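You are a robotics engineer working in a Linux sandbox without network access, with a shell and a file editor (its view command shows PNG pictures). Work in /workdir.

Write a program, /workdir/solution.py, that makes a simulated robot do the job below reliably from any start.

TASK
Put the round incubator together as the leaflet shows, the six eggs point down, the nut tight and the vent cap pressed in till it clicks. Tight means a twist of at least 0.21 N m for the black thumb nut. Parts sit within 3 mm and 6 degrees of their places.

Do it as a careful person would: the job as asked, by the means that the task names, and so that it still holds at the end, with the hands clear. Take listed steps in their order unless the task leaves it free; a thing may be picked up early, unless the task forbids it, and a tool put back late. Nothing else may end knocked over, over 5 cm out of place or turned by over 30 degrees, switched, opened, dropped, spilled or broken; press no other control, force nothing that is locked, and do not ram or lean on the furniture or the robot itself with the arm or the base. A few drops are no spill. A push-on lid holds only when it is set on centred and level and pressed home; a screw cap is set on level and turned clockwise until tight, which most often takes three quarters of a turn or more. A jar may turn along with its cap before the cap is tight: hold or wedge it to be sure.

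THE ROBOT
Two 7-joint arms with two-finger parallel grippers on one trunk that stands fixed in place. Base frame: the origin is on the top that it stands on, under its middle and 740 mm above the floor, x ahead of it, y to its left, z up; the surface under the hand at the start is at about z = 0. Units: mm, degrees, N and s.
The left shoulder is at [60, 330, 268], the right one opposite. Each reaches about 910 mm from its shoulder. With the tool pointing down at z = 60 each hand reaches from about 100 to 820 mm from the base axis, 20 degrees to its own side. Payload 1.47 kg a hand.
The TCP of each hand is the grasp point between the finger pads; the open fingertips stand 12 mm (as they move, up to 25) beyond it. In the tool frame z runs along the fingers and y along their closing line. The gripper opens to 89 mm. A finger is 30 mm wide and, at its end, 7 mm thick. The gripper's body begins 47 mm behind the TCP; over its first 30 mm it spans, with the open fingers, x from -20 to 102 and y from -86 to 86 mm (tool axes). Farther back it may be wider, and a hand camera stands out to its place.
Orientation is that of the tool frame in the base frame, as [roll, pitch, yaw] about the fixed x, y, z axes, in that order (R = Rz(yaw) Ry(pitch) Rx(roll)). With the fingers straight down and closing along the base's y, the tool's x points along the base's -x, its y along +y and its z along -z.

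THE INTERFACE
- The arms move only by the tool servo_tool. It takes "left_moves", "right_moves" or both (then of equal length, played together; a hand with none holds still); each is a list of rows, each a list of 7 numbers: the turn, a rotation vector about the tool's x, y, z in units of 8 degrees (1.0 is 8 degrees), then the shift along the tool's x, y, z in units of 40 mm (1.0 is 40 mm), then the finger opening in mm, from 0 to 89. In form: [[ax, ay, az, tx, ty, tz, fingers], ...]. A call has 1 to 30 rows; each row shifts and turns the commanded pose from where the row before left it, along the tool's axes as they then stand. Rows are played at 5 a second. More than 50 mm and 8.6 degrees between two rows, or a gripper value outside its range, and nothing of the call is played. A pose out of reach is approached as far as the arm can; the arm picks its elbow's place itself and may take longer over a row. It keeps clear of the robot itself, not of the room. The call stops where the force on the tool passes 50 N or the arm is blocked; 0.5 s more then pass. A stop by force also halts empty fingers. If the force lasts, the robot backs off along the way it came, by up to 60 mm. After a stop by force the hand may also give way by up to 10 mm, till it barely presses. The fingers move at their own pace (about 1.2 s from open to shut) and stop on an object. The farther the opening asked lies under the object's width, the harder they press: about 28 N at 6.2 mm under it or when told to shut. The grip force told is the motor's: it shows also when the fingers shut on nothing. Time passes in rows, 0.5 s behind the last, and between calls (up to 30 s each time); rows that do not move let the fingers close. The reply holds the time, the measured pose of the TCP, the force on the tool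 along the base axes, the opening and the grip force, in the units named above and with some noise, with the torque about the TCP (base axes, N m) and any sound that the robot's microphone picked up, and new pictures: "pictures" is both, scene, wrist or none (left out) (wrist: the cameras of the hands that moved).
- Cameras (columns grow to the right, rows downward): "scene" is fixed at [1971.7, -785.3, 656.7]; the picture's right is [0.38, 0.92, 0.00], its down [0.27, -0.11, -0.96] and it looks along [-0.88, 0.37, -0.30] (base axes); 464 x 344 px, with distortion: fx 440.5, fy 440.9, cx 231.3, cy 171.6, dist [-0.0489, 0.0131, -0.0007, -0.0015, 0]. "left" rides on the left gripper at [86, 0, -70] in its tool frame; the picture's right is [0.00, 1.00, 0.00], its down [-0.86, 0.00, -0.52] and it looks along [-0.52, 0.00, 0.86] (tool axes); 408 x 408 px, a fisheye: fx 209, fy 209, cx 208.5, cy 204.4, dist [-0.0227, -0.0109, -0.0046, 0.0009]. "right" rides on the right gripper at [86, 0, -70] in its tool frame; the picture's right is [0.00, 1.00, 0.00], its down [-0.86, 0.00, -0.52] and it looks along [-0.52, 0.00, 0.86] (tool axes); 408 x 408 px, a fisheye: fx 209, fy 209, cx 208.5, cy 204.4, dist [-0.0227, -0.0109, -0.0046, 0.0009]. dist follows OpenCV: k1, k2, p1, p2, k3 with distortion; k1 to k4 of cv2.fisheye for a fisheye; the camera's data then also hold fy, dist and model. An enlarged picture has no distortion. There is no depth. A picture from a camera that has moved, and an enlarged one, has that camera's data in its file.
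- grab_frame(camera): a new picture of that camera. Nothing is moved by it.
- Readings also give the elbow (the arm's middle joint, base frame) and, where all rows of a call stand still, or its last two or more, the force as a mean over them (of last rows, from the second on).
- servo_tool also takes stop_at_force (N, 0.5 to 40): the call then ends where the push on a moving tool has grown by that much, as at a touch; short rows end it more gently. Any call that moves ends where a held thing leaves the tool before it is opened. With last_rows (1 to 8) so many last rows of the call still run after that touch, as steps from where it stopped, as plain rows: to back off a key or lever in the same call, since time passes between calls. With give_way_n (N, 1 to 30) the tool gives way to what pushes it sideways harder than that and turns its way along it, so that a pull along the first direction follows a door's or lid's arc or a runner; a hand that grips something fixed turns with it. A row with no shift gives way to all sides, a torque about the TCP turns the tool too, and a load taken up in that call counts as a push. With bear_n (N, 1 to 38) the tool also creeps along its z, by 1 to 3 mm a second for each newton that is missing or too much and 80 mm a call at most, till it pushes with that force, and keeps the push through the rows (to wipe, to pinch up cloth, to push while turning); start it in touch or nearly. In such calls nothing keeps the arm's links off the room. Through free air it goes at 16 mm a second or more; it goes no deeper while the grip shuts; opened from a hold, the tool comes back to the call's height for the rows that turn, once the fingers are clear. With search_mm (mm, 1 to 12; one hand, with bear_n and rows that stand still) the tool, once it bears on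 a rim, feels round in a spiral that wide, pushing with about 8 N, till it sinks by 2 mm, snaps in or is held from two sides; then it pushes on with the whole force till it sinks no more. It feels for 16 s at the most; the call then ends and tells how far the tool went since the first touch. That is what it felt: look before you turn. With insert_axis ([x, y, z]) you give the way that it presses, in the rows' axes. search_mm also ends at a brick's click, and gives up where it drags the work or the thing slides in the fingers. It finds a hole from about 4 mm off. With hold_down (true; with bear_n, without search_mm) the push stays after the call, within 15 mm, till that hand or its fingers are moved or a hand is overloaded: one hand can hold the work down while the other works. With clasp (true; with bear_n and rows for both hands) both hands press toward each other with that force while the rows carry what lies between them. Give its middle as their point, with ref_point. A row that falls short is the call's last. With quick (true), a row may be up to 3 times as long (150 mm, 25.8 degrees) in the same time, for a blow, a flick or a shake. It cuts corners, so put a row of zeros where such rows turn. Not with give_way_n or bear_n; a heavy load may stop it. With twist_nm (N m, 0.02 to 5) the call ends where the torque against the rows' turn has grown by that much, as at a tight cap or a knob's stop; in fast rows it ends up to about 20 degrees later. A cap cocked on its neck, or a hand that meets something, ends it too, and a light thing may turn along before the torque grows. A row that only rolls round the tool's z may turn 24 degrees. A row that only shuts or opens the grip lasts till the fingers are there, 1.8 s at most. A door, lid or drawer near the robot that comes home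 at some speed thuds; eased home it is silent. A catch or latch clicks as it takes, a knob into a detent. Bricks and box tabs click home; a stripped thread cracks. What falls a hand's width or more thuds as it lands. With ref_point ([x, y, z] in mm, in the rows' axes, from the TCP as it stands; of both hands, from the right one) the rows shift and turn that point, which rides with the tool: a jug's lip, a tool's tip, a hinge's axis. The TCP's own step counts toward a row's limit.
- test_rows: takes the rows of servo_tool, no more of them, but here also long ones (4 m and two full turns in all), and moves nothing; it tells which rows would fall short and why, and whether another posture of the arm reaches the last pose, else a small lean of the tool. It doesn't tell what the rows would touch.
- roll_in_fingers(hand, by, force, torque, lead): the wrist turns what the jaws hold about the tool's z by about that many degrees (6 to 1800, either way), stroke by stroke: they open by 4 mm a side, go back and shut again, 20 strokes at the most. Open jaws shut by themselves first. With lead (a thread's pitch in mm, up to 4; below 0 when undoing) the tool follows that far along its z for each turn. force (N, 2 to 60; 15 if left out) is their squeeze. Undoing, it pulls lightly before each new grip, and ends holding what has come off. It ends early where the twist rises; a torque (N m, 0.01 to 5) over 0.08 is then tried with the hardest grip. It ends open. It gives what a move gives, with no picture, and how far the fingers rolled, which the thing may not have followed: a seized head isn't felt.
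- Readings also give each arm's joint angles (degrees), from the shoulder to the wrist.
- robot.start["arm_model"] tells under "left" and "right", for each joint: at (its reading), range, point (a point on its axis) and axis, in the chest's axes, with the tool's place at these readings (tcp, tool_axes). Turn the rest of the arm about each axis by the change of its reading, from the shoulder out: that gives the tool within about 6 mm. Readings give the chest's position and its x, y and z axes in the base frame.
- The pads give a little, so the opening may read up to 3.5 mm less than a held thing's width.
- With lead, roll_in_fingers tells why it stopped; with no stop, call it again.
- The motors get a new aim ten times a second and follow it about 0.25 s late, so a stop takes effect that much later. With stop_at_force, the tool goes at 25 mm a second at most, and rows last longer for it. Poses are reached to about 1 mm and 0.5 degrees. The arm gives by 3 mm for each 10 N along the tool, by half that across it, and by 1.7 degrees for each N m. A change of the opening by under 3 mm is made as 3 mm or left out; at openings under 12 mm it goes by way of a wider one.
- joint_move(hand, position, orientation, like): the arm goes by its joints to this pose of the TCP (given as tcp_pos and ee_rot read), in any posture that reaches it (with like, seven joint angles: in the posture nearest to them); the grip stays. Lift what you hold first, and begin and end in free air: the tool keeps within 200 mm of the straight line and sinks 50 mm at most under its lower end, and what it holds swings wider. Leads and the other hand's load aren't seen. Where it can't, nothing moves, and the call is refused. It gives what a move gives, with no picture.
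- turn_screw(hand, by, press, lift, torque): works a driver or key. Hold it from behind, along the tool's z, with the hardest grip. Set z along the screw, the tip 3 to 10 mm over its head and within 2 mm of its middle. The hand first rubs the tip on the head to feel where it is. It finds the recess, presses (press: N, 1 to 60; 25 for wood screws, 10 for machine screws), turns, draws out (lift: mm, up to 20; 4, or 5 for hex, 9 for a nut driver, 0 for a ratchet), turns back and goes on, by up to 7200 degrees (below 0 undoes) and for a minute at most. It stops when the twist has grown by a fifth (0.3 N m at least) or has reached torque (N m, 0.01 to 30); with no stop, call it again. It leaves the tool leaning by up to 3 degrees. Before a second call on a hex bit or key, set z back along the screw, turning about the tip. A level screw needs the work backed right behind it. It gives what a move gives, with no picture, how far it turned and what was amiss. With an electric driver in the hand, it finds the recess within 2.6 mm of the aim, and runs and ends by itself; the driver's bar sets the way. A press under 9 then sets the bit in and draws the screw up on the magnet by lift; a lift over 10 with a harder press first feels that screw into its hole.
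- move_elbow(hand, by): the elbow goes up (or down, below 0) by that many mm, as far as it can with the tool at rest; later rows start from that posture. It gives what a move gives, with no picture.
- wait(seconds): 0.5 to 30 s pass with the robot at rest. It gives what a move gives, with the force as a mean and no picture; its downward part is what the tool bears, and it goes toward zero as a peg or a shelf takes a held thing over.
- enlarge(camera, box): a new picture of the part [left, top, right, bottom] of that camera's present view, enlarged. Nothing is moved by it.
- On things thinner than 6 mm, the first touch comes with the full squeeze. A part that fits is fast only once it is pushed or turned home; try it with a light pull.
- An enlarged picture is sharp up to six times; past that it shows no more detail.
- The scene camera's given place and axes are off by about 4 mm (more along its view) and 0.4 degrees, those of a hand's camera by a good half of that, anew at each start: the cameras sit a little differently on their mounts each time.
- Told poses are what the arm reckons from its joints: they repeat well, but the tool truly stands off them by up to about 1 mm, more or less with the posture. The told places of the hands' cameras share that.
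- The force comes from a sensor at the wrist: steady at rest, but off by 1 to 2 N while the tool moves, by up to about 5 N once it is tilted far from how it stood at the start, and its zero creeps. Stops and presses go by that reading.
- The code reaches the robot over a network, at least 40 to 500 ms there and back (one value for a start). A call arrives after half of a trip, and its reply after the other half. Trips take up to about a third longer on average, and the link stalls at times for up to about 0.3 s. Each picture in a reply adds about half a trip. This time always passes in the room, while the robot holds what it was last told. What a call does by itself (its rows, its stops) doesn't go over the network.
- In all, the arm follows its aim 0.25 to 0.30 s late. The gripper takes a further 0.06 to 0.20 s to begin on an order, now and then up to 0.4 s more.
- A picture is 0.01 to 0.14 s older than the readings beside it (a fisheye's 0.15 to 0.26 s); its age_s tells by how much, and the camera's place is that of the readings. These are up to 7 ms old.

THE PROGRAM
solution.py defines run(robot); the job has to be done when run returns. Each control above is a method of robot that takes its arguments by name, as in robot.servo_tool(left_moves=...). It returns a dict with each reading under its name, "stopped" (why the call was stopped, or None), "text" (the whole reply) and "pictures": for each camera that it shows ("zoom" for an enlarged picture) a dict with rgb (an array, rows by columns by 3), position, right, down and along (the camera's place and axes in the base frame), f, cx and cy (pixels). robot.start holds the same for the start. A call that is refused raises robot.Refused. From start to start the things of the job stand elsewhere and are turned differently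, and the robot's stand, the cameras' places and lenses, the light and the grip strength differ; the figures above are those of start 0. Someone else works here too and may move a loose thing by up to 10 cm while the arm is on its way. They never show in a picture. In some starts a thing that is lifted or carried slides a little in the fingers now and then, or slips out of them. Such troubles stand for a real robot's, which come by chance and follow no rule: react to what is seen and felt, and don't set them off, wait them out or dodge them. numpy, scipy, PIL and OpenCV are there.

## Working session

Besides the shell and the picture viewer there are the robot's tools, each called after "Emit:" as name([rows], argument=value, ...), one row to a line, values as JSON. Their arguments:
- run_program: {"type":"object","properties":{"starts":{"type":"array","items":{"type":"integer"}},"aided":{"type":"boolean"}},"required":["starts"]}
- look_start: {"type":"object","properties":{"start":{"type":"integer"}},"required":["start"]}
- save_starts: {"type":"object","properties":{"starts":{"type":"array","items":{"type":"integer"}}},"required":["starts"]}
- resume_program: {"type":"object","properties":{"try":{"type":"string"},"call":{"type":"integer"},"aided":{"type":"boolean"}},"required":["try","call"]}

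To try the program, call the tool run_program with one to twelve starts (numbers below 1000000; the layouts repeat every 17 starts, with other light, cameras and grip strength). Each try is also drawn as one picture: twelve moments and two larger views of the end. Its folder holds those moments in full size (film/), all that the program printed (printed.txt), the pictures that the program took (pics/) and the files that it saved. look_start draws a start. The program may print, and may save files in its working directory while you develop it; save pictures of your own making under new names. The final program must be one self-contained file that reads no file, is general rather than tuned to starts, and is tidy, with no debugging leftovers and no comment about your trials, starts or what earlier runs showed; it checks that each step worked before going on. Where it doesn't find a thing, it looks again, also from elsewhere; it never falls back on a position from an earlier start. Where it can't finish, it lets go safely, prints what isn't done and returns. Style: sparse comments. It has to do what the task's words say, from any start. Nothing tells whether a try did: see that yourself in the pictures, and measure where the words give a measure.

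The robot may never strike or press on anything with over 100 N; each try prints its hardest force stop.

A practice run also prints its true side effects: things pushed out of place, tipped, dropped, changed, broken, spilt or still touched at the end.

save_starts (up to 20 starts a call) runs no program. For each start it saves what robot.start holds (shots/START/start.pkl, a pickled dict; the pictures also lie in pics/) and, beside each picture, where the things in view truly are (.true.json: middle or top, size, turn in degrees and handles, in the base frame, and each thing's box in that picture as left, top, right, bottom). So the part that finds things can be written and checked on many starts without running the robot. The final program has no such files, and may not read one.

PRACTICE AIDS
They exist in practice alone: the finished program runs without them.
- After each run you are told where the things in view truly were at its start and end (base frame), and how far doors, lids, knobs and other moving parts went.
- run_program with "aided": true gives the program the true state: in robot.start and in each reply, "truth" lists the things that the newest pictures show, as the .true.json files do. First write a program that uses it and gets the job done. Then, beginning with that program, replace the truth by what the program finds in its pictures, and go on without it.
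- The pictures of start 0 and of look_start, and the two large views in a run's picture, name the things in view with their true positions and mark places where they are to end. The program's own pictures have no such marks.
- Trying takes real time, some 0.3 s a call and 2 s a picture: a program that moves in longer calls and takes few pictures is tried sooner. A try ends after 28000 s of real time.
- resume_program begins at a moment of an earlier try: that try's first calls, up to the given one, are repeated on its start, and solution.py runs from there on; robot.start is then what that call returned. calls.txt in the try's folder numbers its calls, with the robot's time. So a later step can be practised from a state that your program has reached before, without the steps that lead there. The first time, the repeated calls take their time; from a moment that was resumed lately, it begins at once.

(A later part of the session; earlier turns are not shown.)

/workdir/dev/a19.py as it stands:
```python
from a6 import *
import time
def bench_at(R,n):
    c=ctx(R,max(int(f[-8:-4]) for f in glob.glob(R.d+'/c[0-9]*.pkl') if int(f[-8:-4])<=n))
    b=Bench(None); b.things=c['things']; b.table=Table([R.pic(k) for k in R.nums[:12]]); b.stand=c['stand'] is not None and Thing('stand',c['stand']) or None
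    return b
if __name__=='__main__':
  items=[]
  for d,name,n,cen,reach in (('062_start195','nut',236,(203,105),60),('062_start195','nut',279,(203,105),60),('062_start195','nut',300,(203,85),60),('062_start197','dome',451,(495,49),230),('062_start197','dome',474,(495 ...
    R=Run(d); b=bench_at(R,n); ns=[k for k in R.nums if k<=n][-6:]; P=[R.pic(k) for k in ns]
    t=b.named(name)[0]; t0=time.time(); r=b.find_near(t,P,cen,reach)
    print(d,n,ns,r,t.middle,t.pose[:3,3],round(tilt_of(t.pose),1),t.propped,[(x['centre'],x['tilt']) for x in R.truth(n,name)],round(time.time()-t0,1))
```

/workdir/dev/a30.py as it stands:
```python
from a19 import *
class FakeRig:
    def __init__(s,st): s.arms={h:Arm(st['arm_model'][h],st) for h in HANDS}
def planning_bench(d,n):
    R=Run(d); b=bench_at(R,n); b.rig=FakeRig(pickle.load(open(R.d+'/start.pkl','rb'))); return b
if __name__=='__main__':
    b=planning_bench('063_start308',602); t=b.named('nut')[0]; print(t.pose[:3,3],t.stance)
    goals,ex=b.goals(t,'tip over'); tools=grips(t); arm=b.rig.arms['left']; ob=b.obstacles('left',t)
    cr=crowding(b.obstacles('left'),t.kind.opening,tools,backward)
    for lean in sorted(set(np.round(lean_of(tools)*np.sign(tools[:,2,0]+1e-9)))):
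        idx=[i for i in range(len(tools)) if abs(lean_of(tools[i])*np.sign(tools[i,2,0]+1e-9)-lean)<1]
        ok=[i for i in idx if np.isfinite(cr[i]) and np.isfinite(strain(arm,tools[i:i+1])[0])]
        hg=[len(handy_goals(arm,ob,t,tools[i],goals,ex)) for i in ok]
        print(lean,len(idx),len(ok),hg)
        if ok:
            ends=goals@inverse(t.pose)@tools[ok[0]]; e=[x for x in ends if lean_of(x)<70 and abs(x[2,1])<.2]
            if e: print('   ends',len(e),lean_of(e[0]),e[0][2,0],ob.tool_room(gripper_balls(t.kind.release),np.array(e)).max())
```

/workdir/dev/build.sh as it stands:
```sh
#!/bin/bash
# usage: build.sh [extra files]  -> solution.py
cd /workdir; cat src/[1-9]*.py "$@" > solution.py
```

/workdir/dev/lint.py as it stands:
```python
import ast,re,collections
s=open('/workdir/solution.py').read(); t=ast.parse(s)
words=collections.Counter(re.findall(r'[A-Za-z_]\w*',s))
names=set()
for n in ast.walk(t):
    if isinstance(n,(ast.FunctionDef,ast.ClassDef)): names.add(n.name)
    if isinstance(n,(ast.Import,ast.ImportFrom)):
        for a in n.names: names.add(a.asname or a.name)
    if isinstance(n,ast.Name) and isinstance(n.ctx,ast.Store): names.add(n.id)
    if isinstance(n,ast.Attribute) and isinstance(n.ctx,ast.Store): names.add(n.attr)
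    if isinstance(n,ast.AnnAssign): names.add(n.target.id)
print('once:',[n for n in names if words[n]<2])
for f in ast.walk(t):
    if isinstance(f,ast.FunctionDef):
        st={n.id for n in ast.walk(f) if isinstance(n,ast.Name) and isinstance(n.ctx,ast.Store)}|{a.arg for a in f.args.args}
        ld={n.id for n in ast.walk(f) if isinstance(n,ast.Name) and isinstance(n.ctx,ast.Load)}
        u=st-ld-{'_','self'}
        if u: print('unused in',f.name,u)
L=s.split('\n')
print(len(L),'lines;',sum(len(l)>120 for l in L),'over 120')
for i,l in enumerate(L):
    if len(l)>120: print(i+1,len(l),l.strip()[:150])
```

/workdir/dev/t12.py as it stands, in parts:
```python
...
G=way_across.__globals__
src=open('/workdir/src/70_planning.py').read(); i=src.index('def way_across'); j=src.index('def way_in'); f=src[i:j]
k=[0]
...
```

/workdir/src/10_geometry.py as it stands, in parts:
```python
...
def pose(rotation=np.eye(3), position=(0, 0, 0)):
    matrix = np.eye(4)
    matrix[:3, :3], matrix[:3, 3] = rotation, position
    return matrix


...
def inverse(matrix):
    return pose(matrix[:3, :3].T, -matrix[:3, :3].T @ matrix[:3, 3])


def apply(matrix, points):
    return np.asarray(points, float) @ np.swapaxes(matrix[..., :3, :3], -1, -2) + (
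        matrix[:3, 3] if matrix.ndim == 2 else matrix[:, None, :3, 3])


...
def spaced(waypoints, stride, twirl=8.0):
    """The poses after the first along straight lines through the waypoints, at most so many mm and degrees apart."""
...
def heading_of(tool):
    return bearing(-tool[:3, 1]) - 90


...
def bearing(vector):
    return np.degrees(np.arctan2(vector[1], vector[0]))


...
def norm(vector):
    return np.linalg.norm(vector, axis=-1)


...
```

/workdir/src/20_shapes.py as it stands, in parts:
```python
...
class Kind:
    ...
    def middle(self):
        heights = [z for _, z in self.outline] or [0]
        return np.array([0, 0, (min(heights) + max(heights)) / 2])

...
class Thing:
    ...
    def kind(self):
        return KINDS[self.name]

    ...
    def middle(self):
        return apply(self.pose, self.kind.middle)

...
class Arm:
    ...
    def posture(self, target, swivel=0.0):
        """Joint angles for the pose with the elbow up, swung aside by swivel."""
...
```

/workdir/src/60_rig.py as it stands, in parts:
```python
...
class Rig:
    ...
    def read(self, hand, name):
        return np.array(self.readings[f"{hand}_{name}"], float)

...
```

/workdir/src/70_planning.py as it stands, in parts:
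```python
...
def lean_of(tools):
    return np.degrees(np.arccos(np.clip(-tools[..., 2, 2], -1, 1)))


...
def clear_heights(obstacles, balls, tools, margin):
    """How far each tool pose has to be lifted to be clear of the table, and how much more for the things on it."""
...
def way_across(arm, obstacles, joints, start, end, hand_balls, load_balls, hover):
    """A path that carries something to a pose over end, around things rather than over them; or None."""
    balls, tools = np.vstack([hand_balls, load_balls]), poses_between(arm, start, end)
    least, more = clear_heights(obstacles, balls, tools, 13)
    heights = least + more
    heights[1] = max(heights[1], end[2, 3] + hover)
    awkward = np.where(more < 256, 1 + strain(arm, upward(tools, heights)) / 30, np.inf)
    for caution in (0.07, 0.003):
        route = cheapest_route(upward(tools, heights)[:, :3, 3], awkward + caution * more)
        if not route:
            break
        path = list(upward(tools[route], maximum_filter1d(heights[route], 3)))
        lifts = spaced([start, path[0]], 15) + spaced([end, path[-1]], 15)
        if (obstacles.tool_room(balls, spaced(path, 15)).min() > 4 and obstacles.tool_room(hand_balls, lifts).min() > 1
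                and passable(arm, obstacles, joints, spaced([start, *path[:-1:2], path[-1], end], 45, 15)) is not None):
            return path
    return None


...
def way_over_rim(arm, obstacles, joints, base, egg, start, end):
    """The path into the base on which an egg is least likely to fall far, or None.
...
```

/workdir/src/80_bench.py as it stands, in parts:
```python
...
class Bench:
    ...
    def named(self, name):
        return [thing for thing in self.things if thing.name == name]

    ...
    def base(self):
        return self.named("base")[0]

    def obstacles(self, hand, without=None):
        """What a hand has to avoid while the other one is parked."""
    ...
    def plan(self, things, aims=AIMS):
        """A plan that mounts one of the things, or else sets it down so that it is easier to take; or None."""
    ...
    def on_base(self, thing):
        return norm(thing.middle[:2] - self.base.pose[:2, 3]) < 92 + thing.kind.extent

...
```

```bash
cd /workdir; ls runs/070_start1007 | head -3; grep "PLAN egg" runs/065_start225/log.txt runs/070_start1007/log.txt runs/063_start310/log.txt | cut -c1-230; cat > dev/a47.py <<'E'
from a30 import *
d,n=sys.argv[1],int(sys.argv[2]); xy=np.array(sys.argv[3:5],float)
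b=planning_bench(d,n); t=min(b.named('egg'),key=lambda t:norm(t.middle[:2]-xy))
print([(x.name,x.middle.round().tolist(),round(bearing(x.pose[:,0]))) for x in b.things if x.seat is None])
p=b.plan([t]); print(p.hand,p.final,heading_of(t.pose@p.grasp))
for q in p.path:
    e=apply(q@inverse(p.grasp),t.kind.middle); print(e.round(),round(heading_of(q)))
E

```

```text
calls.txt
film
film.png
runs/065_start225/log.txt: 560.2 #232 PLAN egg right [ 429.2 -131.3    0. ] tilt 0.0 yaw 0.0 lean 0 heading 30 -> [399.3  -7.8  46. ] tilt 0.0 yaw 14.8 final
runs/065_start225/log.txt: 595.9 #255 PLAN egg left [378.3 213.4   0. ] tilt 0.0 yaw 0.0 lean 0 heading -15 -> [400.   96.6  46. ] tilt 0.0 yaw -15.1 final
runs/065_start225/log.txt: 633.2 #279 PLAN egg left [355.5 298.4   0. ] tilt 0.0 yaw 0.0 lean 0 heading 0 -> [457.6  94.3  46. ] tilt 0.0 yaw 15.0 final
runs/065_start225/log.txt: 672.5 #302 PLAN egg left [123.2  65.3   3.8] tilt 10.3 yaw -0.2 lean 10 heading -90 -> [457.7  -6.8  46. ] tilt 0.0 yaw 60.0 final
runs/065_start225/log.txt: 682.0 #307 PLAN egg left [127.9  66.8   3.8] tilt 1.3 yaw -0.4 lean 1 heading -90 -> [457.7  -6.8  46. ] tilt 0.0 yaw 60.0 final
runs/065_start225/log.txt: 716.6 #328 PLAN egg left [214.5 320.4   0. ] tilt 0.0 yaw 0.0 lean 24 heading 0 -> [370.2  43.9  46. ] tilt 0.0 yaw -105.1 final
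runs/065_start225/log.txt: 754.4 #351 PLAN egg left [55.9 89.5  0. ] tilt 0.0 yaw 0.0 lean 45 heading -180 -> [320. 240.   0.] tilt 0.0 yaw 90.0 relay
runs/065_start225/log.txt: 788.3 #370 PLAN egg left [320.  239.7   0. ] tilt 0.0 yaw 90.0 lean 0 heading -15 -> [486.5  44.1  46. ] tilt 0.0 yaw 29.8 finalgrep: runs/070_start1007/log.txt: No such file or directory
```

```bash
cd /workdir/dev; python a47.py 065_start225 354 55 91; ls ../runs/065_start225/c03[45]*; cd ..; python - <<'E'
import cv2,numpy as np
ims=[cv2.resize(cv2.imread(f'runs/080_start1024/pics/{n}.png'),(420,420)) for n in ('429_zoom','432_zoom','444_left','448_left')]
cv2.imwrite('/tmp/s.png',np.hstack(ims))
E
```

```text
[('dome', [210.0, -96.0, 85.0], 0), ('holder', [194.0, 100.0, 0.0], 0), ('cap', [598.0, 79.0, 13.0], 0), ('egg', [371.0, 44.0, 73.0], -105), ('egg', [56.0, 89.0, 27.0], 0)]
left False -180.0
[56. 89. 92.] -180
[71. 89. 92.] -176
[ 86. 103.  64.] -170
[101. 103.  68.] -166
[116. 117.  68.] -160
[131. 117.  68.] -155
[147. 116.  68.] -151
[162. 131.  68.] -145
[178. 145.  68.] -138
[193. 160.  68.] -131
[209. 174.  68.] -125
[224. 189.  62.] -118
[240. 189.  42.] -114
[255. 203.  42.] -108
[271. 203.  42.] -105
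[286. 218.  42.] -99
[302. 233.  59.] -94
[320. 240.  59.] -90
../runs/065_start225/c0341.pkl
../runs/065_start225/c0342.pkl
../runs/065_start225/c0351.pkl
../runs/065_start225/c0356.pkl
../runs/065_start225/c0359.pkl
```

View /tmp/s.png

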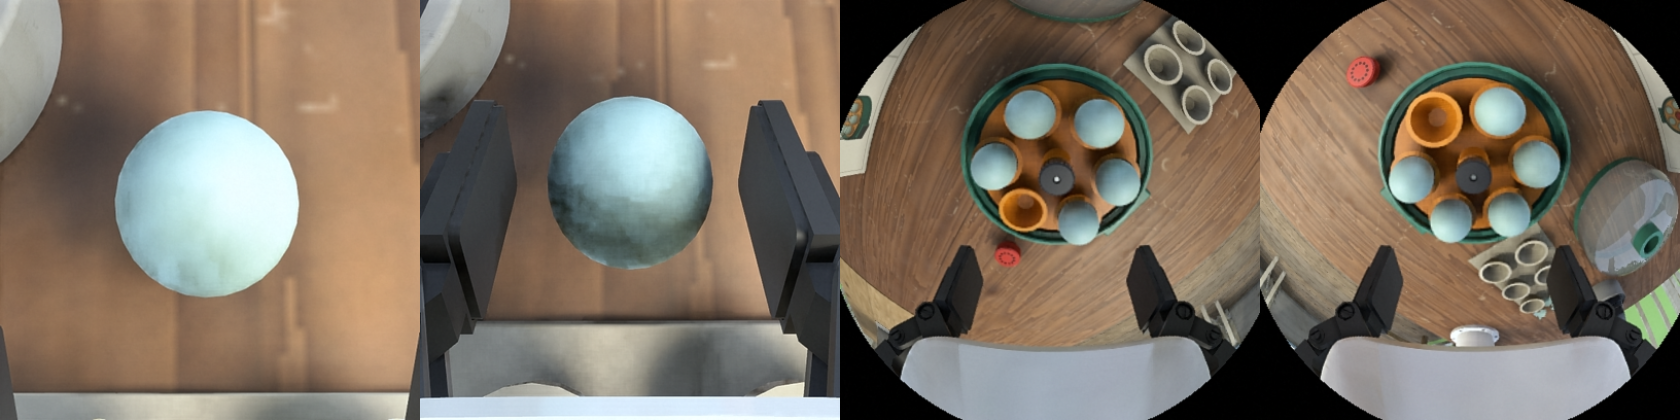

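```bash
cd /workdir/dev; cat > a48.py <<'E'
from a30 import *
# replan logged egg moves; report how high the egg is carried away from the base
for d in sys.argv[1:]:
    d=d.rstrip('/').split('/')[-1]; R=Run(d); out=[]; seen=[]; t0=time.time(); cnt=0
    for m in re.finditer(r'#(\d+) PLAN (\w+) (\w+) \[([^\]]*)\].*lean (\d+) heading (-?\d+).*(final|relay)',R.log):
        n,name,hand,pos,lean,head,fin=m.groups(); n=int(n); pos=np.array(pos.split(),float)
        if name!='egg' or any(norm(pos-s)<12 for s in seen): continue
        seen.append(pos)
        cs=[int(f[-8:-4]) for f in sorted(glob.glob(R.d+'/c[0-9]*.pkl'))]; nx=min([c for c in cs if c>n],default=None)
        if nx is None: continue
        b=planning_bench(d,nx); t=min(b.named(name),key=lambda t:norm(t.pose[:3,3]-pos))
        if b.on_base(t): continue
        p=b.plan([t]); cnt+=1
        if not p: out.append((n,'NONE')); continue
        tools=np.array(spaced([t.pose@p.grasp,*p.path],4)); e=apply(tools@inverse(p.grasp),[t.kind.middle])[:,0]
        far=norm(e[:,:2]-b.base.pose[:2,3])>165
        hi=(e[far,2]>74).sum()*4
        if hi or '-v' in os.environ.get('V',''): out.append(f"#{n} {t.middle.round().astype(int).tolist()} {p.hand[0]} lean {lean_of(t.pose@p.grasp):.0f} {'final' if p.final else 'relay'} top {e[far,2].max():.0f} high {hi} of {len(e)*4}")
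    print(d,int(d.split('start')[1])%17,cnt,'plans',round(time.time()-t0),'s',*out,sep='\n    ' if 0 else ' | ',flush=True)
E
sed -i '1a import os' a48.py; ls -d ../runs/065_* ../runs/07[34]_* ../runs/*_start204 ../runs/*_start170| tr '\n' ' '; time (ls -d ../runs/065_* ../runs/07[34]_* | timeout 560 xargs -P 2 -n 3 python a48.py)
```

```text
../runs/049_start170 ../runs/054_start170 ../runs/055_start170 ../runs/056_start170 ../runs/058_start170 ../runs/059_start170 ../runs/062_start204 ../runs/065_start222 ../runs/065_start223 ../runs/065_start224 ../runs/065_start225 ../runs/065_start226 ../runs/065_start227 ../runs/073_start1009 ../runs/073_start1010 ../runs/073_start1011 ../runs/073_start1012 ../runs/073_start1013 ../runs/073_start1014 ../runs/074_start1015 ../runs/074_start1016 ../runs/074_start1017 ../runs/074_start1018 ../runs/074_start1019 ../runs/074_start1021 065_start225 | 4 | 7 | plans | 13 | s | #351 [56, 89, 27] l lean 45 relay top 92 high 56 of 452
065_start222 | 1 | 8 | plans | 13 | s | #429 [96, 103, 27] l lean 12 final top 77 high 8 of 512
065_start226 | 5 | 6 | plans | 12 | s
065_start223 | 2 | 6 | plans | 12 | s
065_start224 | 3 | 6 | plans | 12 | s
065_start227 | 6 | 9 | plans | 22 | s
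073_start1009 | 6 | 6 | plans | 11 | s
073_start1012 | 9 | 6 | plans | 9 | s
073_start1010 | 7 | 8 | plans | 13 | s
073_start1013 | 10 | 6 | plans | 10 | s
073_start1011 | 8 | 6 | plans | 10 | s
073_start1014 | 11 | 7 | plans | 12 | s
074_start1015 | 12 | 8 | plans | 11 | s
074_start1018 | 15 | 6 | plans | 10 | s
074_start1016 | 13 | 6 | plans | 10 | s
074_start1019 | 16 | 6 | plans | 14 | s
074_start1017 | 14 | 7 | plans | 13 | s
074_start1021 | 1 | 8 | plans | 12 | s | #402 [97, 103, 27] l lean 12 final top 75 high 4 of 512
real	1m57.726s
user	3m22.364s
sys	0m19.729s
```

```bash
cd /workdir; grep -n "def gap" -A4 src/10_geometry.py; python - <<'E'
import sys; sys.path.insert(0,'dev')
p='src/70_planning.py'; s=open(p).read()
old="""    least, more = clear_heights(obstacles, balls, tools, 13)
    heights = least + more
"""
new="""    least, more = clear_heights(obstacles, balls, tools, 13)
    hemmed = (norm(tools[:, :2, 3] - start[:2, 3]) < 50) & (more > 44)     # better squeeze out than climb out
    if hemmed.any():
        more[hemmed] = np.minimum(more[hemmed], clear_heights(obstacles, balls, tools[hemmed], 7)[1])
    heights = least + more
"""
assert old in s; open(p,'w').write(s.replace(old,new))
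E
head -12 dev/a6.py; dev/build.sh; cd dev; python a47.py 065_start225 354 55 91; python a47.py 065_start222 432 96 103
```

```text
128:def gap(a, b):
129-    """Horizontal distance between two poses."""
130-    return norm(a[:2, 3] - b[:2, 3])
from rp import *
items=[]
def cpic(R,c):
    p=R.pic(c['n']); p.eye=Eye(c['mount'],p.eye.casts); t=min([x for x in c['things'] if x.name==c['name']],key=lambda x:norm(x.pose[:3,3]-c['pose'][:3,3]))
    b=Bench(None); b.things=c['things']; t.pose=c['pose']; p.blockers=b.blockers(t); return p,t
if __name__=='__main__':
  for d,ns in (('020_start0',(101,139,192,200,215,224,246,283,311,320,430,437)),):
    R=Run(d)
    for n in ns:
        if n==101: p=R.pic(102); t=Thing('base',shift(369.2,-61.8)@turn(z=-90.3)); c=dict(name='base',why='cal')
        else: c=ctx(R,n); c['n']=n; p,t=cpic(R,c)
        m=fit(t,[p],freedoms(2,2,1,yaw=1),(3,2,1.5,1,.7))
[('dome', [210.0, -96.0, 85.0], 0), ('holder', [194.0, 100.0, 0.0], 0), ('cap', [598.0, 79.0, 13.0], 0), ('egg', [371.0, 44.0, 73.0], -105), ('egg', [56.0, 89.0, 27.0], 0)]
left False -180.0
[56. 89. 42.] -180
[ 71. 104.  50.] -175
[ 86. 103.  64.] -170
[101. 103.  68.] -166
[116. 117.  68.] -160
[131. 117.  68.] -155
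[147. 116.  68.] -151
[162. 131.  68.] -145
[178. 145.  68.] -138
[193. 160.  68.] -131
[209. 174.  68.] -125
[224. 189.  62.] -118
[240. 189.  42.] -114
[255. 203.  42.] -108
[271. 203.  42.] -105
[286. 218.  42.] -99
[302. 233.  59.] -94
[320. 240.  59.] -90
[('dome', [276.0, -36.0, 85.0], 0), ('holder', [241.0, 131.0, 0.0], 175), ('cap', [811.0, 126.0, 13.0], 0), ('egg', [96.0, 103.0, 27.0], 0), ('egg', [415.0, 38.0, 73.0], 59), ('egg', [648.0, -45.0, 21.0], -35)]
left True -75.00000000000003
[ 96. 103.  42.] -75
[111.  93.  48.] -74
[126.  78.  52.] -74
[141.  63.  52.] -74
[156.  48.  52.] -74
[171.  48.  62.] -73
[186.  63.  64.] -70
[201.  63.  68.] -68
[216.  78.  68.] -66
[231.  93.  68.] -63
[246.  93.  68.] -62
[261.  93.  68.] -61
[276.  93.  68.] -61
[291.  93.  68.] -60
[306.  93.  72.] -60
[321.  78.  82.] -62
[336.  63.  88.] -64
[351.  48. 102.] -66
[351.  33. 102.] -68
[366.  18. 106.] -70
[381.   3. 106.] -72
[396. -12. 110.] -74
[411. -12. 110.] -75
[426. -12. 110.] -75
[443. -12. 110.] -76
```

```bash
cd /workdir; ls runs/080_start1022/film; cat > dev/ends.py <<'E'
import sys,glob,cv2,numpy as np
ims=[]
for d in sys.argv[1:]:
    fs=sorted(glob.glob(d+'/film/[01]*.png')); a,b=cv2.imread(fs[0]),cv2.imread(fs[-1])
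    row=np.hstack([cv2.resize(x[40:260,:400],(480,264),interpolation=cv2.INTER_CUBIC) if x.shape[1]<500 else cv2.resize(x,(480,264)) for x in (a,b)])
    cv2.putText(row,d.split('start')[1],(5,20),0,0.7,(0,0,255),2); ims.append(row)
if len(ims)%2: ims.append(0*ims[0])
cv2.imwrite('/tmp/e.png',np.vstack([np.hstack(ims[i:i+2]) for i in range(0,len(ims),2)]))
E
python dev/ends.py runs/080_start102[23567]; python dev/lint.py
```

```text
00_0s.png
01_24s.png
02_70s.png
03_91s.png
04_142s.png
05_194s.png
06_273s.png
07_351s.png
08_507s.png
09_633s.png
10_826s.png
11_886s.png
once: []
2380 lines; 0 over 120
```

View /tmp/e.png

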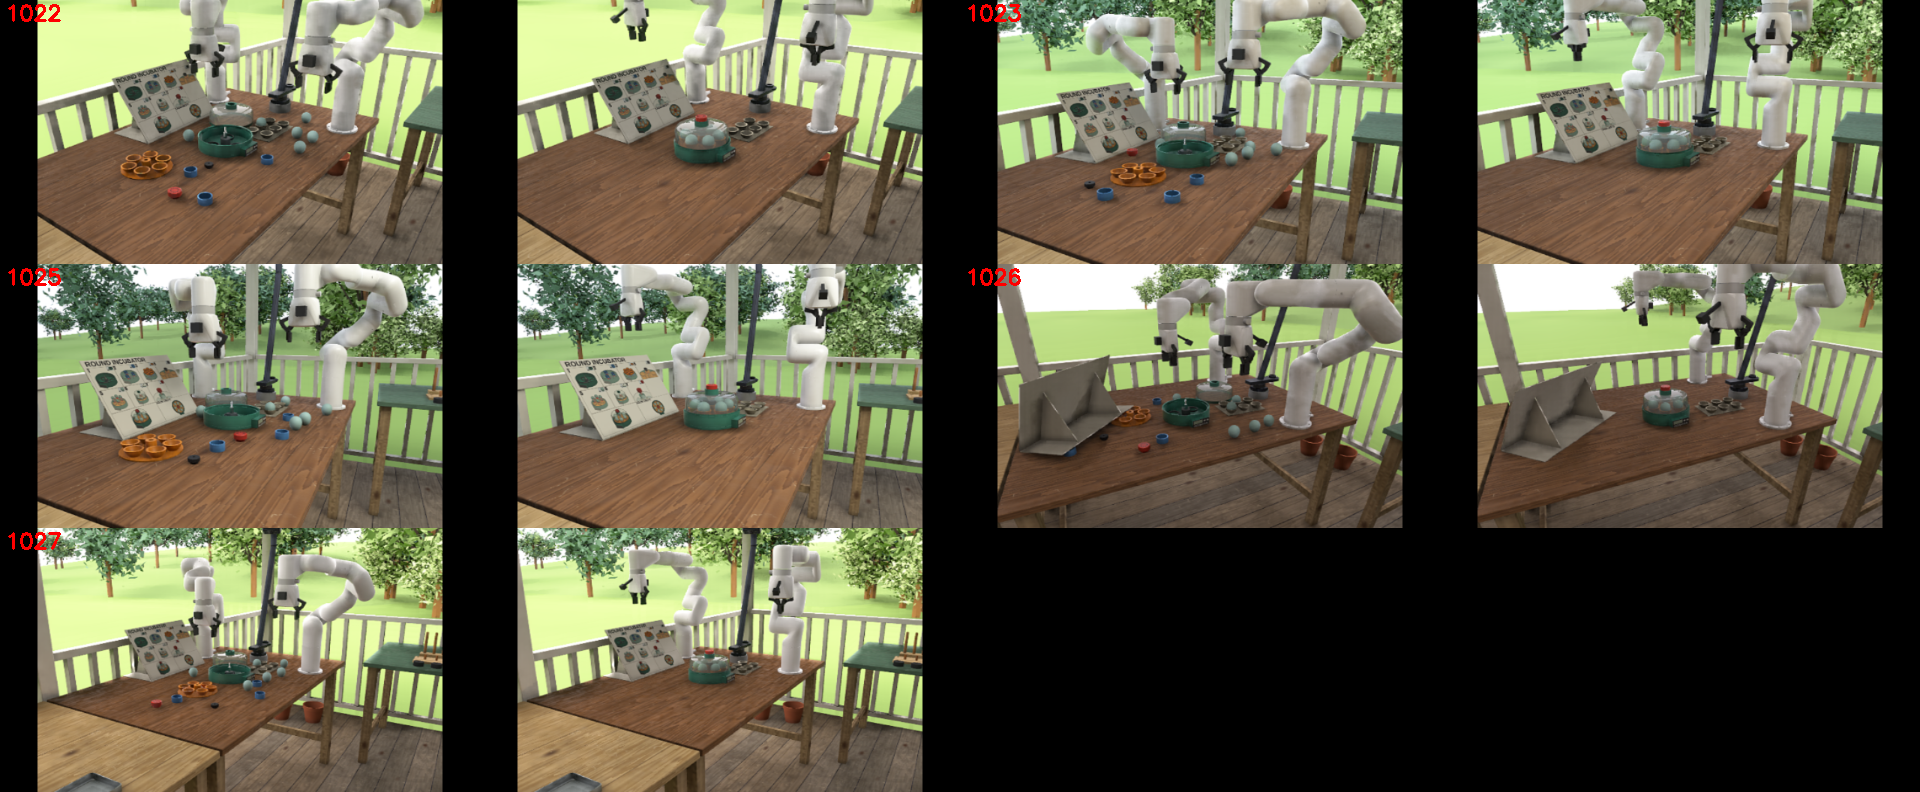

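```bash
cd /workdir/dev; cat > a49.py <<'E'
from a30 import *
# length of the egg's way at breaking height outside the rim
for d in sys.argv[1:]:
    d=d.rstrip('/').split('/')[-1]; R=Run(d); out=[]; seen=[]
    for m in re.finditer(r'#(\d+) PLAN (\w+) (\w+) \[([^\]]*)\].*lean (\d+) heading (-?\d+).*(final|relay)',R.log):
        n,name,hand,pos,lean,head,fin=m.groups(); n=int(n); pos=np.array(pos.split(),float)
        if name!='egg' or any(norm(pos-s)<12 for s in seen): continue
        seen.append(pos)
        cs=[int(f[-8:-4]) for f in sorted(glob.glob(R.d+'/c[0-9]*.pkl'))]; nx=min([c for c in cs if c>n],default=None)
        if nx is None: continue
        b=planning_bench(d,nx); t=min(b.named(name),key=lambda t:norm(t.pose[:3,3]-pos))
        if b.on_base(t): continue
        p=b.plan([t])
        if not p: out.append('NONE'); continue
        held=inverse(p.grasp); path=p.path; first=[t.pose@p.grasp]; arm=b.rig.arms[p.hand]
        if p.final:
            low=np.flatnonzero(apply(np.array(path)@held,[t.kind.middle])[:,0,2]<70)
            if len(low): first+=path[:low[-1]+1]
            t.pose=first[-1]@held
            way=way_over_rim(arm,b.obstacles(p.hand,t),arm.posture(first[-1]),b.base.pose,t,first[-1],path[-1])
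            path=first+(way or path[low[-1]:] if len(low) else way or path)
        else: path=first+path; way=1
        tools=np.array(spaced(path,2)); e=apply(tools@held,[t.kind.middle])[:,0]
        step=norm(np.diff(e,axis=0)); r=norm(e[1:,:2]-b.base.pose[:2,3]); hi=(r>97)&(e[1:,2]>77)
        out.append(f"{step[hi].sum():.0f}/{step.sum():.0f}@{e[1:,2][r>97].max()-27:.0f}"+('' if way else '!')+('' if p.final else 'R')+f"L{lean_of(first[0]):.0f}"*int(lean_of(first[0])>5))
    print(d,int(d.split('start')[1])%17,*out,flush=True)
E
time (ls -d ../runs/065_* ../runs/07[34]_* | timeout 560 xargs -P 2 -n 3 python a49.py)
```

```text
065_start222 1 29/193@66 28/253@61 33/241@66 31/494@67 30/446@67L24 57/459@84L12 0/89@32RL28 33/244@70
065_start225 4 29/200@66 28/244@61 29/410@66 31/568@67L10 35/369@66L24 0/360@41RL45 33/434@70
065_start223 2 28/199@66 33/264@62L5 29/441@62 35/529@67L12 33/360@69L12 34/945@68L24
065_start226 5 31/153@62 28/215@66L7 35/334@62 36/409@68 37/480@69L12 30/511@70L24
065_start224 3 28/220@66 33/280@62 29/416@62 28/488@66L12 28/361@66L24 31/648@69L12
065_start227 6 31/187@62 31/298@62 34/375@61 28/323@66 28/488@66L12 38/320@68L24 0/123@26R 0/72@32RL36 29/492@67
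073_start1009 6 28/186@66 28/253@66 28/382@66 34/710@68 33/343@69L12 32/466@71L24
074_start1015 12 29/276@66 29/195@66 31/371@66 35/239@70 35/394@69L6 0/83@26RL6 0/52@32RL24 30/593@69
073_start1010 7 28/226@66 28/265@66 34/279@62 29/634@62 30/456@68L24 38/392@68L24 0/115@32RL24 29/533@67
073_start1011 8 35/223@62 34/257@68 33/496@67 43/440@67 28/766@66 35/589@68L24
074_start1016 13 33/298@62L8 28/360@66 36/295@68 28/453@66 33/407@69L12 29/898@67L12
074_start1018 15 28/165@61 30/345@61 28/448@61L8 28/408@66L24 35/304@70L11 31/770@67L24
074_start1017 14 31/314@62 35/403@62 28/407@61L12 38/477@68L13 28/468@67L12 0/199@32RL42 38/760@68L24
074_start1019 16 31/199@62 35/340@69 42/226@68L12 28/389@61 31/463@70 31/554@70
074_start1021 1 28/191@66 31/253@62 35/241@65 34/494@68 28/446@66L24 37/498@69L12 0/90@32RL28 29/250@67Traceback (most recent call last):
  File "/workdir/dev/a49.py", line 20, in <module>
    way=way_over_rim(arm,b.obstacles(p.hand,t),arm.posture(first[-1]),b.base.pose,t,first[-1],path[-1])
  File "/workdir/src/70_planning.py", line 201, in way_over_rim
    if passable(arm, obstacles, joints, path[::2]) is not None:
       ~~~~~~~~^^^^^^^^^^^^^^^^^^^^^^^^^^^^^^^^^^^
  File "/workdir/src/70_planning.py", line 84, in passable
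    postures = arm.follow(joints, path)
  File "/workdir/src/20_shapes.py", line 218, in follow
    joints = self.solve(target, joints)
  File "/workdir/src/20_shapes.py", line 194, in solve
    points, axes, tool = self.forward(joints)
                         ~~~~~~~~~~~~^^^^^^^^
  File "/workdir/src/20_shapes.py", line 185, in forward
    for i, angle in enumerate(np.radians(joints - self.rest)):
                                         ~~~~~~~^~~~~~~~~~~
TypeError: unsupported operand type(s) for -: 'NoneType' and 'float'

real	1m56.074s
user	3m7.331s
sys	0m15.818s
```

Emit:
run_program(starts=[1041,1028,1029,1030,1031,1032])

```text
start 1041: the program ran to its end; ended at 989 s after 434 calls; force stops 0; side effects: ri hatch5 broken; picture: runs/081_start1041/film.png
truly, at the start (base frame, mm): round incubator base middle [430.0, 53.0, 46.0], turned -180.0 degrees; water pot middle [456.0, 252.0, 13.0], turned 32.0 degrees; water pot middle [797.0, 97.0, 13.0], turned -179.0 degrees; water pot middle [871.0, 164.0, 13.0], turned -24.0 degrees; egg carousel middle [657.0, -79.0, 17.0], turned 175.0 degrees; hatching egg middle [429.0, -134.0, 27.0], turned 58.0 degrees; hatching egg middle [215.0, 322.0, 27.0], turned 36.0 degrees; hatching egg middle [129.0, 67.0, 31.0], turned 180.0 degrees; hatching egg middle [378.0, 215.0, 27.0], turned -148.0 degrees; hatching egg middle [356.0, 300.0, 27.0], turned 61.0 degrees; hatching egg middle [55.0, 91.0, 27.0], turned -169.0 degrees; clear dome middle [210.0, -98.0, 48.0], turned -174.0 degrees; black thumb nut middle [659.0, 75.0, 9.0], turned -3.0 degrees; vent cap middle [598.0, 79.0, 13.0], turned -73.0 degrees; leaflet middle [430.0, -319.0, 133.0], turned -180.0 degrees; hatching egg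 holder middle [195.0, 100.0, 13.0], turned 180.0 degrees
truly, at the end (base frame, mm): round incubator base middle [430.0, 53.0, 46.0], turned 180.0 degrees; egg carousel middle [430.0, 45.0, 59.0], turned -180.0 degrees; hatching egg middle [402.0, -5.0, 73.0], turned 73.0 degrees; hatching egg middle [372.0, 45.0, 73.0], turned -69.0 degrees; hatching egg middle [459.0, -5.0, 73.0], turned -121.0 degrees; hatching egg middle [402.0, 96.0, 73.0], turned -164.0 degrees; hatching egg middle [459.0, 96.0, 73.0], turned 76.0 degrees; hatching egg middle [-1255.0, 10927.0, -60735.0], turned 177.0 degrees; clear dome middle [431.0, 46.0, 96.0], turned 171.0 degrees; black thumb nut middle [430.0, 45.0, 85.0], turned -17.0 degrees; vent cap middle [431.0, 46.0, 146.0], turned -73.0 degrees; leaflet middle [430.0, -319.0, 133.0], turned -180.0 degrees
the left hand did not get through: stopped in row 8 (left hand): the held thing left the tool; the commanded pose is now the measured one
an egg has broken
Not done: replace the broken egg

start 1028: the program ran to its end; ended at 817 s after 462 calls; force stops 0; side effects: none; picture: runs/081_start1028/film.png
truly, at the start (base frame, mm): round incubator base middle [410.0, 20.0, 46.0], turned 86.0 degrees; water pot middle [12.0, -164.0, 13.0], turned 162.0 degrees; water pot middle [231.0, -306.0, 13.0], turned -97.0 degrees; water pot middle [322.0, -151.0, 13.0], turned 56.0 degrees; egg carousel middle [165.0, -74.0, 17.0], turned -2.0 degrees; hatching egg middle [476.0, -328.0, 27.0], turned 84.0 degrees; hatching egg middle [592.0, -292.0, 27.0], turned -116.0 degrees; hatching egg middle [702.0, -244.0, 27.0], turned -74.0 degrees; hatching egg middle [465.0, -152.0, 27.0], turned 20.0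 degrees; hatching egg middle [392.0, -158.0, 27.0], turned -15.0 degrees; hatching egg middle [829.0, -134.0, 27.0], turned -122.0 degrees; clear dome middle [662.0, 84.0, 48.0], turned -4.0 degrees; black thumb nut middle [69.0, 196.0, 9.0], turned -127.0 degrees; vent cap middle [43.0, -236.0, 13.0], turned 63.0 degrees; leaflet middle [452.0, 305.0, 133.0], turned -1.0 degrees; hatching egg holder middle [655.0, -100.0, 13.0], turned 0.0 degrees
truly, at the end (base frame, mm): round incubator base middle [410.0, 20.0, 46.0], turned 86.0 degrees; egg carousel middle [402.0, 21.0, 59.0], turned -34.0 degrees; hatching egg middle [350.0, -4.0, 73.0], turned 79.0 degrees; hatching egg middle [454.0, 46.0, 73.0], turned -61.0 degrees; hatching egg middle [354.0, 54.0, 73.0], turned 12.0 degrees; hatching egg middle [450.0, -13.0, 73.0], turned 0.0 degrees; hatching egg middle [397.0, -37.0, 73.0], turned -4.0 degrees; hatching egg middle [407.0, 79.0, 73.0], turned -155.0 degrees; clear dome middle [403.0, 20.0, 96.0], turned -23.0 degrees; black thumb nut middle [402.0, 20.0, 85.0], turned -128.0 degrees; vent cap middle [403.0, 20.0, 146.0], turned 58.0 degrees; leaflet middle [452.0, 305.0, 133.0], turned -1.0 degrees
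The incubator is put together.

start 1029: the program ran to its end; ended at 1089 s after 509 calls; force stops 0; side effects: none; picture: runs/081_start1029/film.png
truly, at the start (base frame, mm): round incubator base middle [420.0, -172.0, 46.0], turned -87.0 degrees; water pot middle [383.0, -4.0, 13.0], turned -175.0 degrees; water pot middle [238.0, -290.0, 13.0], turned 53.0 degrees; water pot middle [22.0, 112.0, 13.0], turned 53.0 degrees; egg carousel middle [200.0, 74.0, 17.0], turned -4.0 degrees; hatching egg middle [386.0, 136.0, 27.0], turned 142.0 degrees; hatching egg middle [525.0, 94.0, 27.0], turned 95.0 degrees; hatching egg middle [509.0, 27.0, 27.0], turned -158.0 degrees; hatching egg middle [584.0, -238.0, 27.0], turned 138.0 degrees; hatching egg middle [829.0, -113.0, 27.0], turned -168.0 degrees; hatching egg middle [707.0, -265.0, 27.0], turned 136.0 degrees; clear dome middle [673.0, 90.0, 48.0], turned 1.0 degrees; black thumb nut middle [59.0, -87.0, 9.0], turned 147.0 degrees; vent cap middle [167.0, -159.0, 13.0], turned -96.0 degrees; hatching egg holder middle [655.0, -100.0, 13.0], turned 0.0 degrees; leaflet middle [374.0, 310.0, 133.0], turned 1.0 degrees
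truly, at the end (base frame, mm): round incubator base middle [420.0, -172.0, 46.0], turned -87.0 degrees; water pot middle [376.0, -175.0, 27.0], turned 158.0 degrees; water pot middle [457.0, -214.0, 27.0], turned -6.0 degrees; water pot middle [452.0, -126.0, 27.0], turned -180.0 degrees; egg carousel middle [428.0, -172.0, 59.0], turned -27.0 degrees; hatching egg middle [379.0, -203.0, 73.0], turned -118.0 degrees; hatching egg middle [377.0, -145.0, 73.0], turned 66.0 degrees; hatching egg middle [425.0, -114.0, 73.0], turned -155.0 degrees; hatching egg middle [480.0, -198.0, 73.0], turned 140.0 degrees; hatching egg middle [477.0, -140.0, 73.0], turned -151.0 degrees; hatching egg middle [431.0, -230.0, 73.0], turned -177.0 degrees; clear dome middle [429.0, -173.0, 96.0], turned -27.0 degrees; black thumb nut middle [428.0, -172.0, 85.0], turned -12.0 degrees; vent cap middle [429.0, -173.0, 146.0], turned -123.0 degrees; leaflet middle [374.0, 310.0, 133.0], turned 1.0 degrees
the right hand did not get through: stopped in row 6 (right hand): the held thing left the tool; the commanded pose is now the measured one
the right hand did not get through: stopped in row 11 (right hand): the held thing left the tool; the commanded pose is now the measured one
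The incubator is put together.

start 1030: the program ran to its end; ended at 933 s after 517 calls; force stops 0; side effects: none; picture: runs/081_start1030/film.png
truly, at the start (base frame, mm): round incubator base middle [494.0, 57.0, 46.0], turned -180.0 degrees; water pot middle [585.0, 341.0, 13.0], turned 142.0 degrees; water pot middle [678.0, 210.0, 13.0], turned -119.0 degrees; water pot middle [710.0, 123.0, 13.0], turned 155.0 degrees; egg carousel middle [733.0, -67.0, 17.0], turned 178.0 degrees; hatching egg middle [586.0, 209.0, 27.0], turned -140.0 degrees; hatching egg middle [467.0, -131.0, 27.0], turned 6.0 degrees; hatching egg middle [234.0, 210.0, 27.0], turned 147.0 degrees; hatching egg middle [330.0, 119.0, 31.0], turned -180.0 degrees; hatching egg middle [461.0, 255.0, 27.0], turned -176.0 degrees; hatching egg middle [144.0, 211.0, 27.0], turned -160.0 degrees; clear dome middle [247.0, -89.0, 48.0], turned 180.0 degrees; black thumb nut middle [885.0, 92.0, 9.0], turned 53.0 degrees; vent cap middle [848.0, 216.0, 13.0], turned -41.0 degrees; hatching egg holder middle [265.0, 86.0, 13.0], turned -180.0 degrees; leaflet middle [464.0, -316.0, 133.0], turned -180.0 degrees
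truly, at the end (base frame, mm): round incubator base middle [494.0, 56.0, 46.0], turned 180.0 degrees; egg carousel middle [494.0, 49.0, 59.0], turned 180.0 degrees; hatching egg middle [553.0, 48.0, 73.0], turned -155.0 degrees; hatching egg middle [465.0, -2.0, 73.0], turned 6.0 degrees; hatching egg middle [436.0, 49.0, 73.0], turned 68.0 degrees; hatching egg middle [466.0, 99.0, 73.0], turned -179.0 degrees; hatching egg middle [524.0, 99.0, 73.0], turned -177.0 degrees; hatching egg middle [522.0, -2.0, 73.0], turned 135.0 degrees; clear dome middle [495.0, 49.0, 96.0], turned 179.0 degrees; black thumb nut middle [494.0, 48.0, 85.0], turned -18.0 degrees; vent cap middle [495.0, 49.0, 146.0], turned -56.0 degrees; leaflet middle [464.0, -316.0, 133.0], turned -180.0 degrees
the left hand did not get through: stopped in row 12 (left hand): the held thing left the tool; the commanded pose is now the measured one
The incubator is put together.

start 1031: the program ran to its end; ended at 960 s after 477 calls; force stops 0; side effects: none; picture: runs/081_start1031/film.png
truly, at the start (base frame, mm): round incubator base middle [480.0, 100.0, 46.0], turned -92.0 degrees; water pot middle [631.0, 203.0, 13.0], turned 6.0 degrees; water pot middle [831.0, 216.0, 13.0], turned -22.0 degrees; water pot middle [904.0, 186.0, 13.0], turned -32.0 degrees; egg carousel middle [704.0, 8.0, 17.0], turned -179.0 degrees; hatching egg middle [311.0, 67.0, 31.0], turned 180.0 degrees; hatching egg middle [180.0, 215.0, 27.0], turned -109.0 degrees; hatching egg middle [179.0, 67.0, 31.0], turned 180.0 degrees; hatching egg middle [302.0, 290.0, 27.0], turned -85.0 degrees; hatching egg middle [486.0, -60.0, 27.0], turned -29.0 degrees; hatching egg middle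 [93.0, 207.0, 27.0], turned -53.0 degrees; clear dome middle [233.0, -80.0, 48.0], turned -180.0 degrees; black thumb nut middle [677.0, 273.0, 9.0], turned -83.0 degrees; vent cap middle [867.0, 22.0, 13.0], turned -37.0 degrees; hatching egg holder middle [245.0, 100.0, 13.0], turned 180.0 degrees
truly, at the end (base frame, mm): round incubator base middle [480.0, 101.0, 46.0], turned -92.0 degrees; egg carousel middle [488.0, 100.0, 59.0], turned -152.0 degrees; hatching egg middle [439.0, 131.0, 73.0], turned -167.0 degrees; hatching egg middle [490.0, 158.0, 74.0], turned -51.0 degrees; hatching egg middle [438.0, 73.0, 73.0], turned -168.0 degrees; hatching egg middle [540.0, 128.0, 73.0], turned -87.0 degrees; hatching egg middle [487.0, 42.0, 73.0], turned -31.0 degrees; hatching egg middle [537.0, 70.0, 73.0], turned -9.0 degrees; clear dome middle [489.0, 102.0, 96.0], turned 163.0 degrees; black thumb nut middle [488.0, 100.0, 85.0], turned -111.0 degrees; vent cap middle [489.0, 102.0, 146.0], turned -54.0 degrees
The incubator is put together.

start 1032: the program ran to its end; ended at 1101 s after 632 calls; force stops 0; side effects: none; picture: runs/081_start1032/film.png
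truly, at the start (base frame, mm): round incubator base middle [480.0, 53.0, 46.0], turned -180.0 degrees; water pot middle [713.0, 205.0, 13.0], turned -124.0 degrees; water pot middle [844.0, 64.0, 13.0], turned -106.0 degrees; water pot middle [912.0, 164.0, 13.0], turned -39.0 degrees; egg carousel middle [687.0, -21.0, 17.0], turned 91.0 degrees; hatching egg middle [394.0, 226.0, 27.0], turned -177.0 degrees; hatching egg middle [417.0, -132.0, 27.0], turned -41.0 degrees; hatching egg middle [150.0, 68.0, 31.0], turned 174.0 degrees; hatching egg middle [469.0, 219.0, 27.0], turned -76.0 degrees; hatching egg middle [500.0, -136.0, 27.0], turned -101.0 degrees; hatching egg middle [301.0, 267.0, 21.0], turned 97.0 degrees; clear dome middle [260.0, -90.0, 48.0], turned -180.0 degrees; black thumb nut middle [682.0, 310.0, 9.0], turned -74.0 degrees; vent cap middle [802.0, -194.0, 13.0], turned -138.0 degrees; leaflet middle [472.0, -308.0, 133.0], turned -178.0 degrees; hatching egg holder middle [219.0, 94.0, 13.0], turned 174.0 degrees
truly, at the end (base frame, mm): round incubator base middle [480.0, 53.0, 46.0], turned 180.0 degrees; egg carousel middle [480.0, 45.0, 59.0], turned 120.0 degrees; hatching egg middle [509.0, 96.0, 73.0], turned -179.0 degrees; hatching egg middle [538.0, 45.0, 73.0], turned -42.0 degrees; hatching egg middle [422.0, 45.0, 73.0], turned 174.0 degrees; hatching egg middle [451.0, 96.0, 73.0], turned -91.0 degrees; hatching egg middle [451.0, -5.0, 73.0], turned -102.0 degrees; hatching egg middle [508.0, -4.0, 73.0], turned -133.0 degrees; clear dome middle [479.0, 45.0, 96.0], turned 180.0 degrees; black thumb nut middle [480.0, 45.0, 85.0], turned -116.0 degrees; vent cap middle [479.0, 45.0, 146.0], turned -120.0 degrees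; leaflet middle [472.0, -308.0, 133.0], turned -178.0 degrees
the carousel is not where it was expected
the cap is not where it was expected
The incubator is put together.
```

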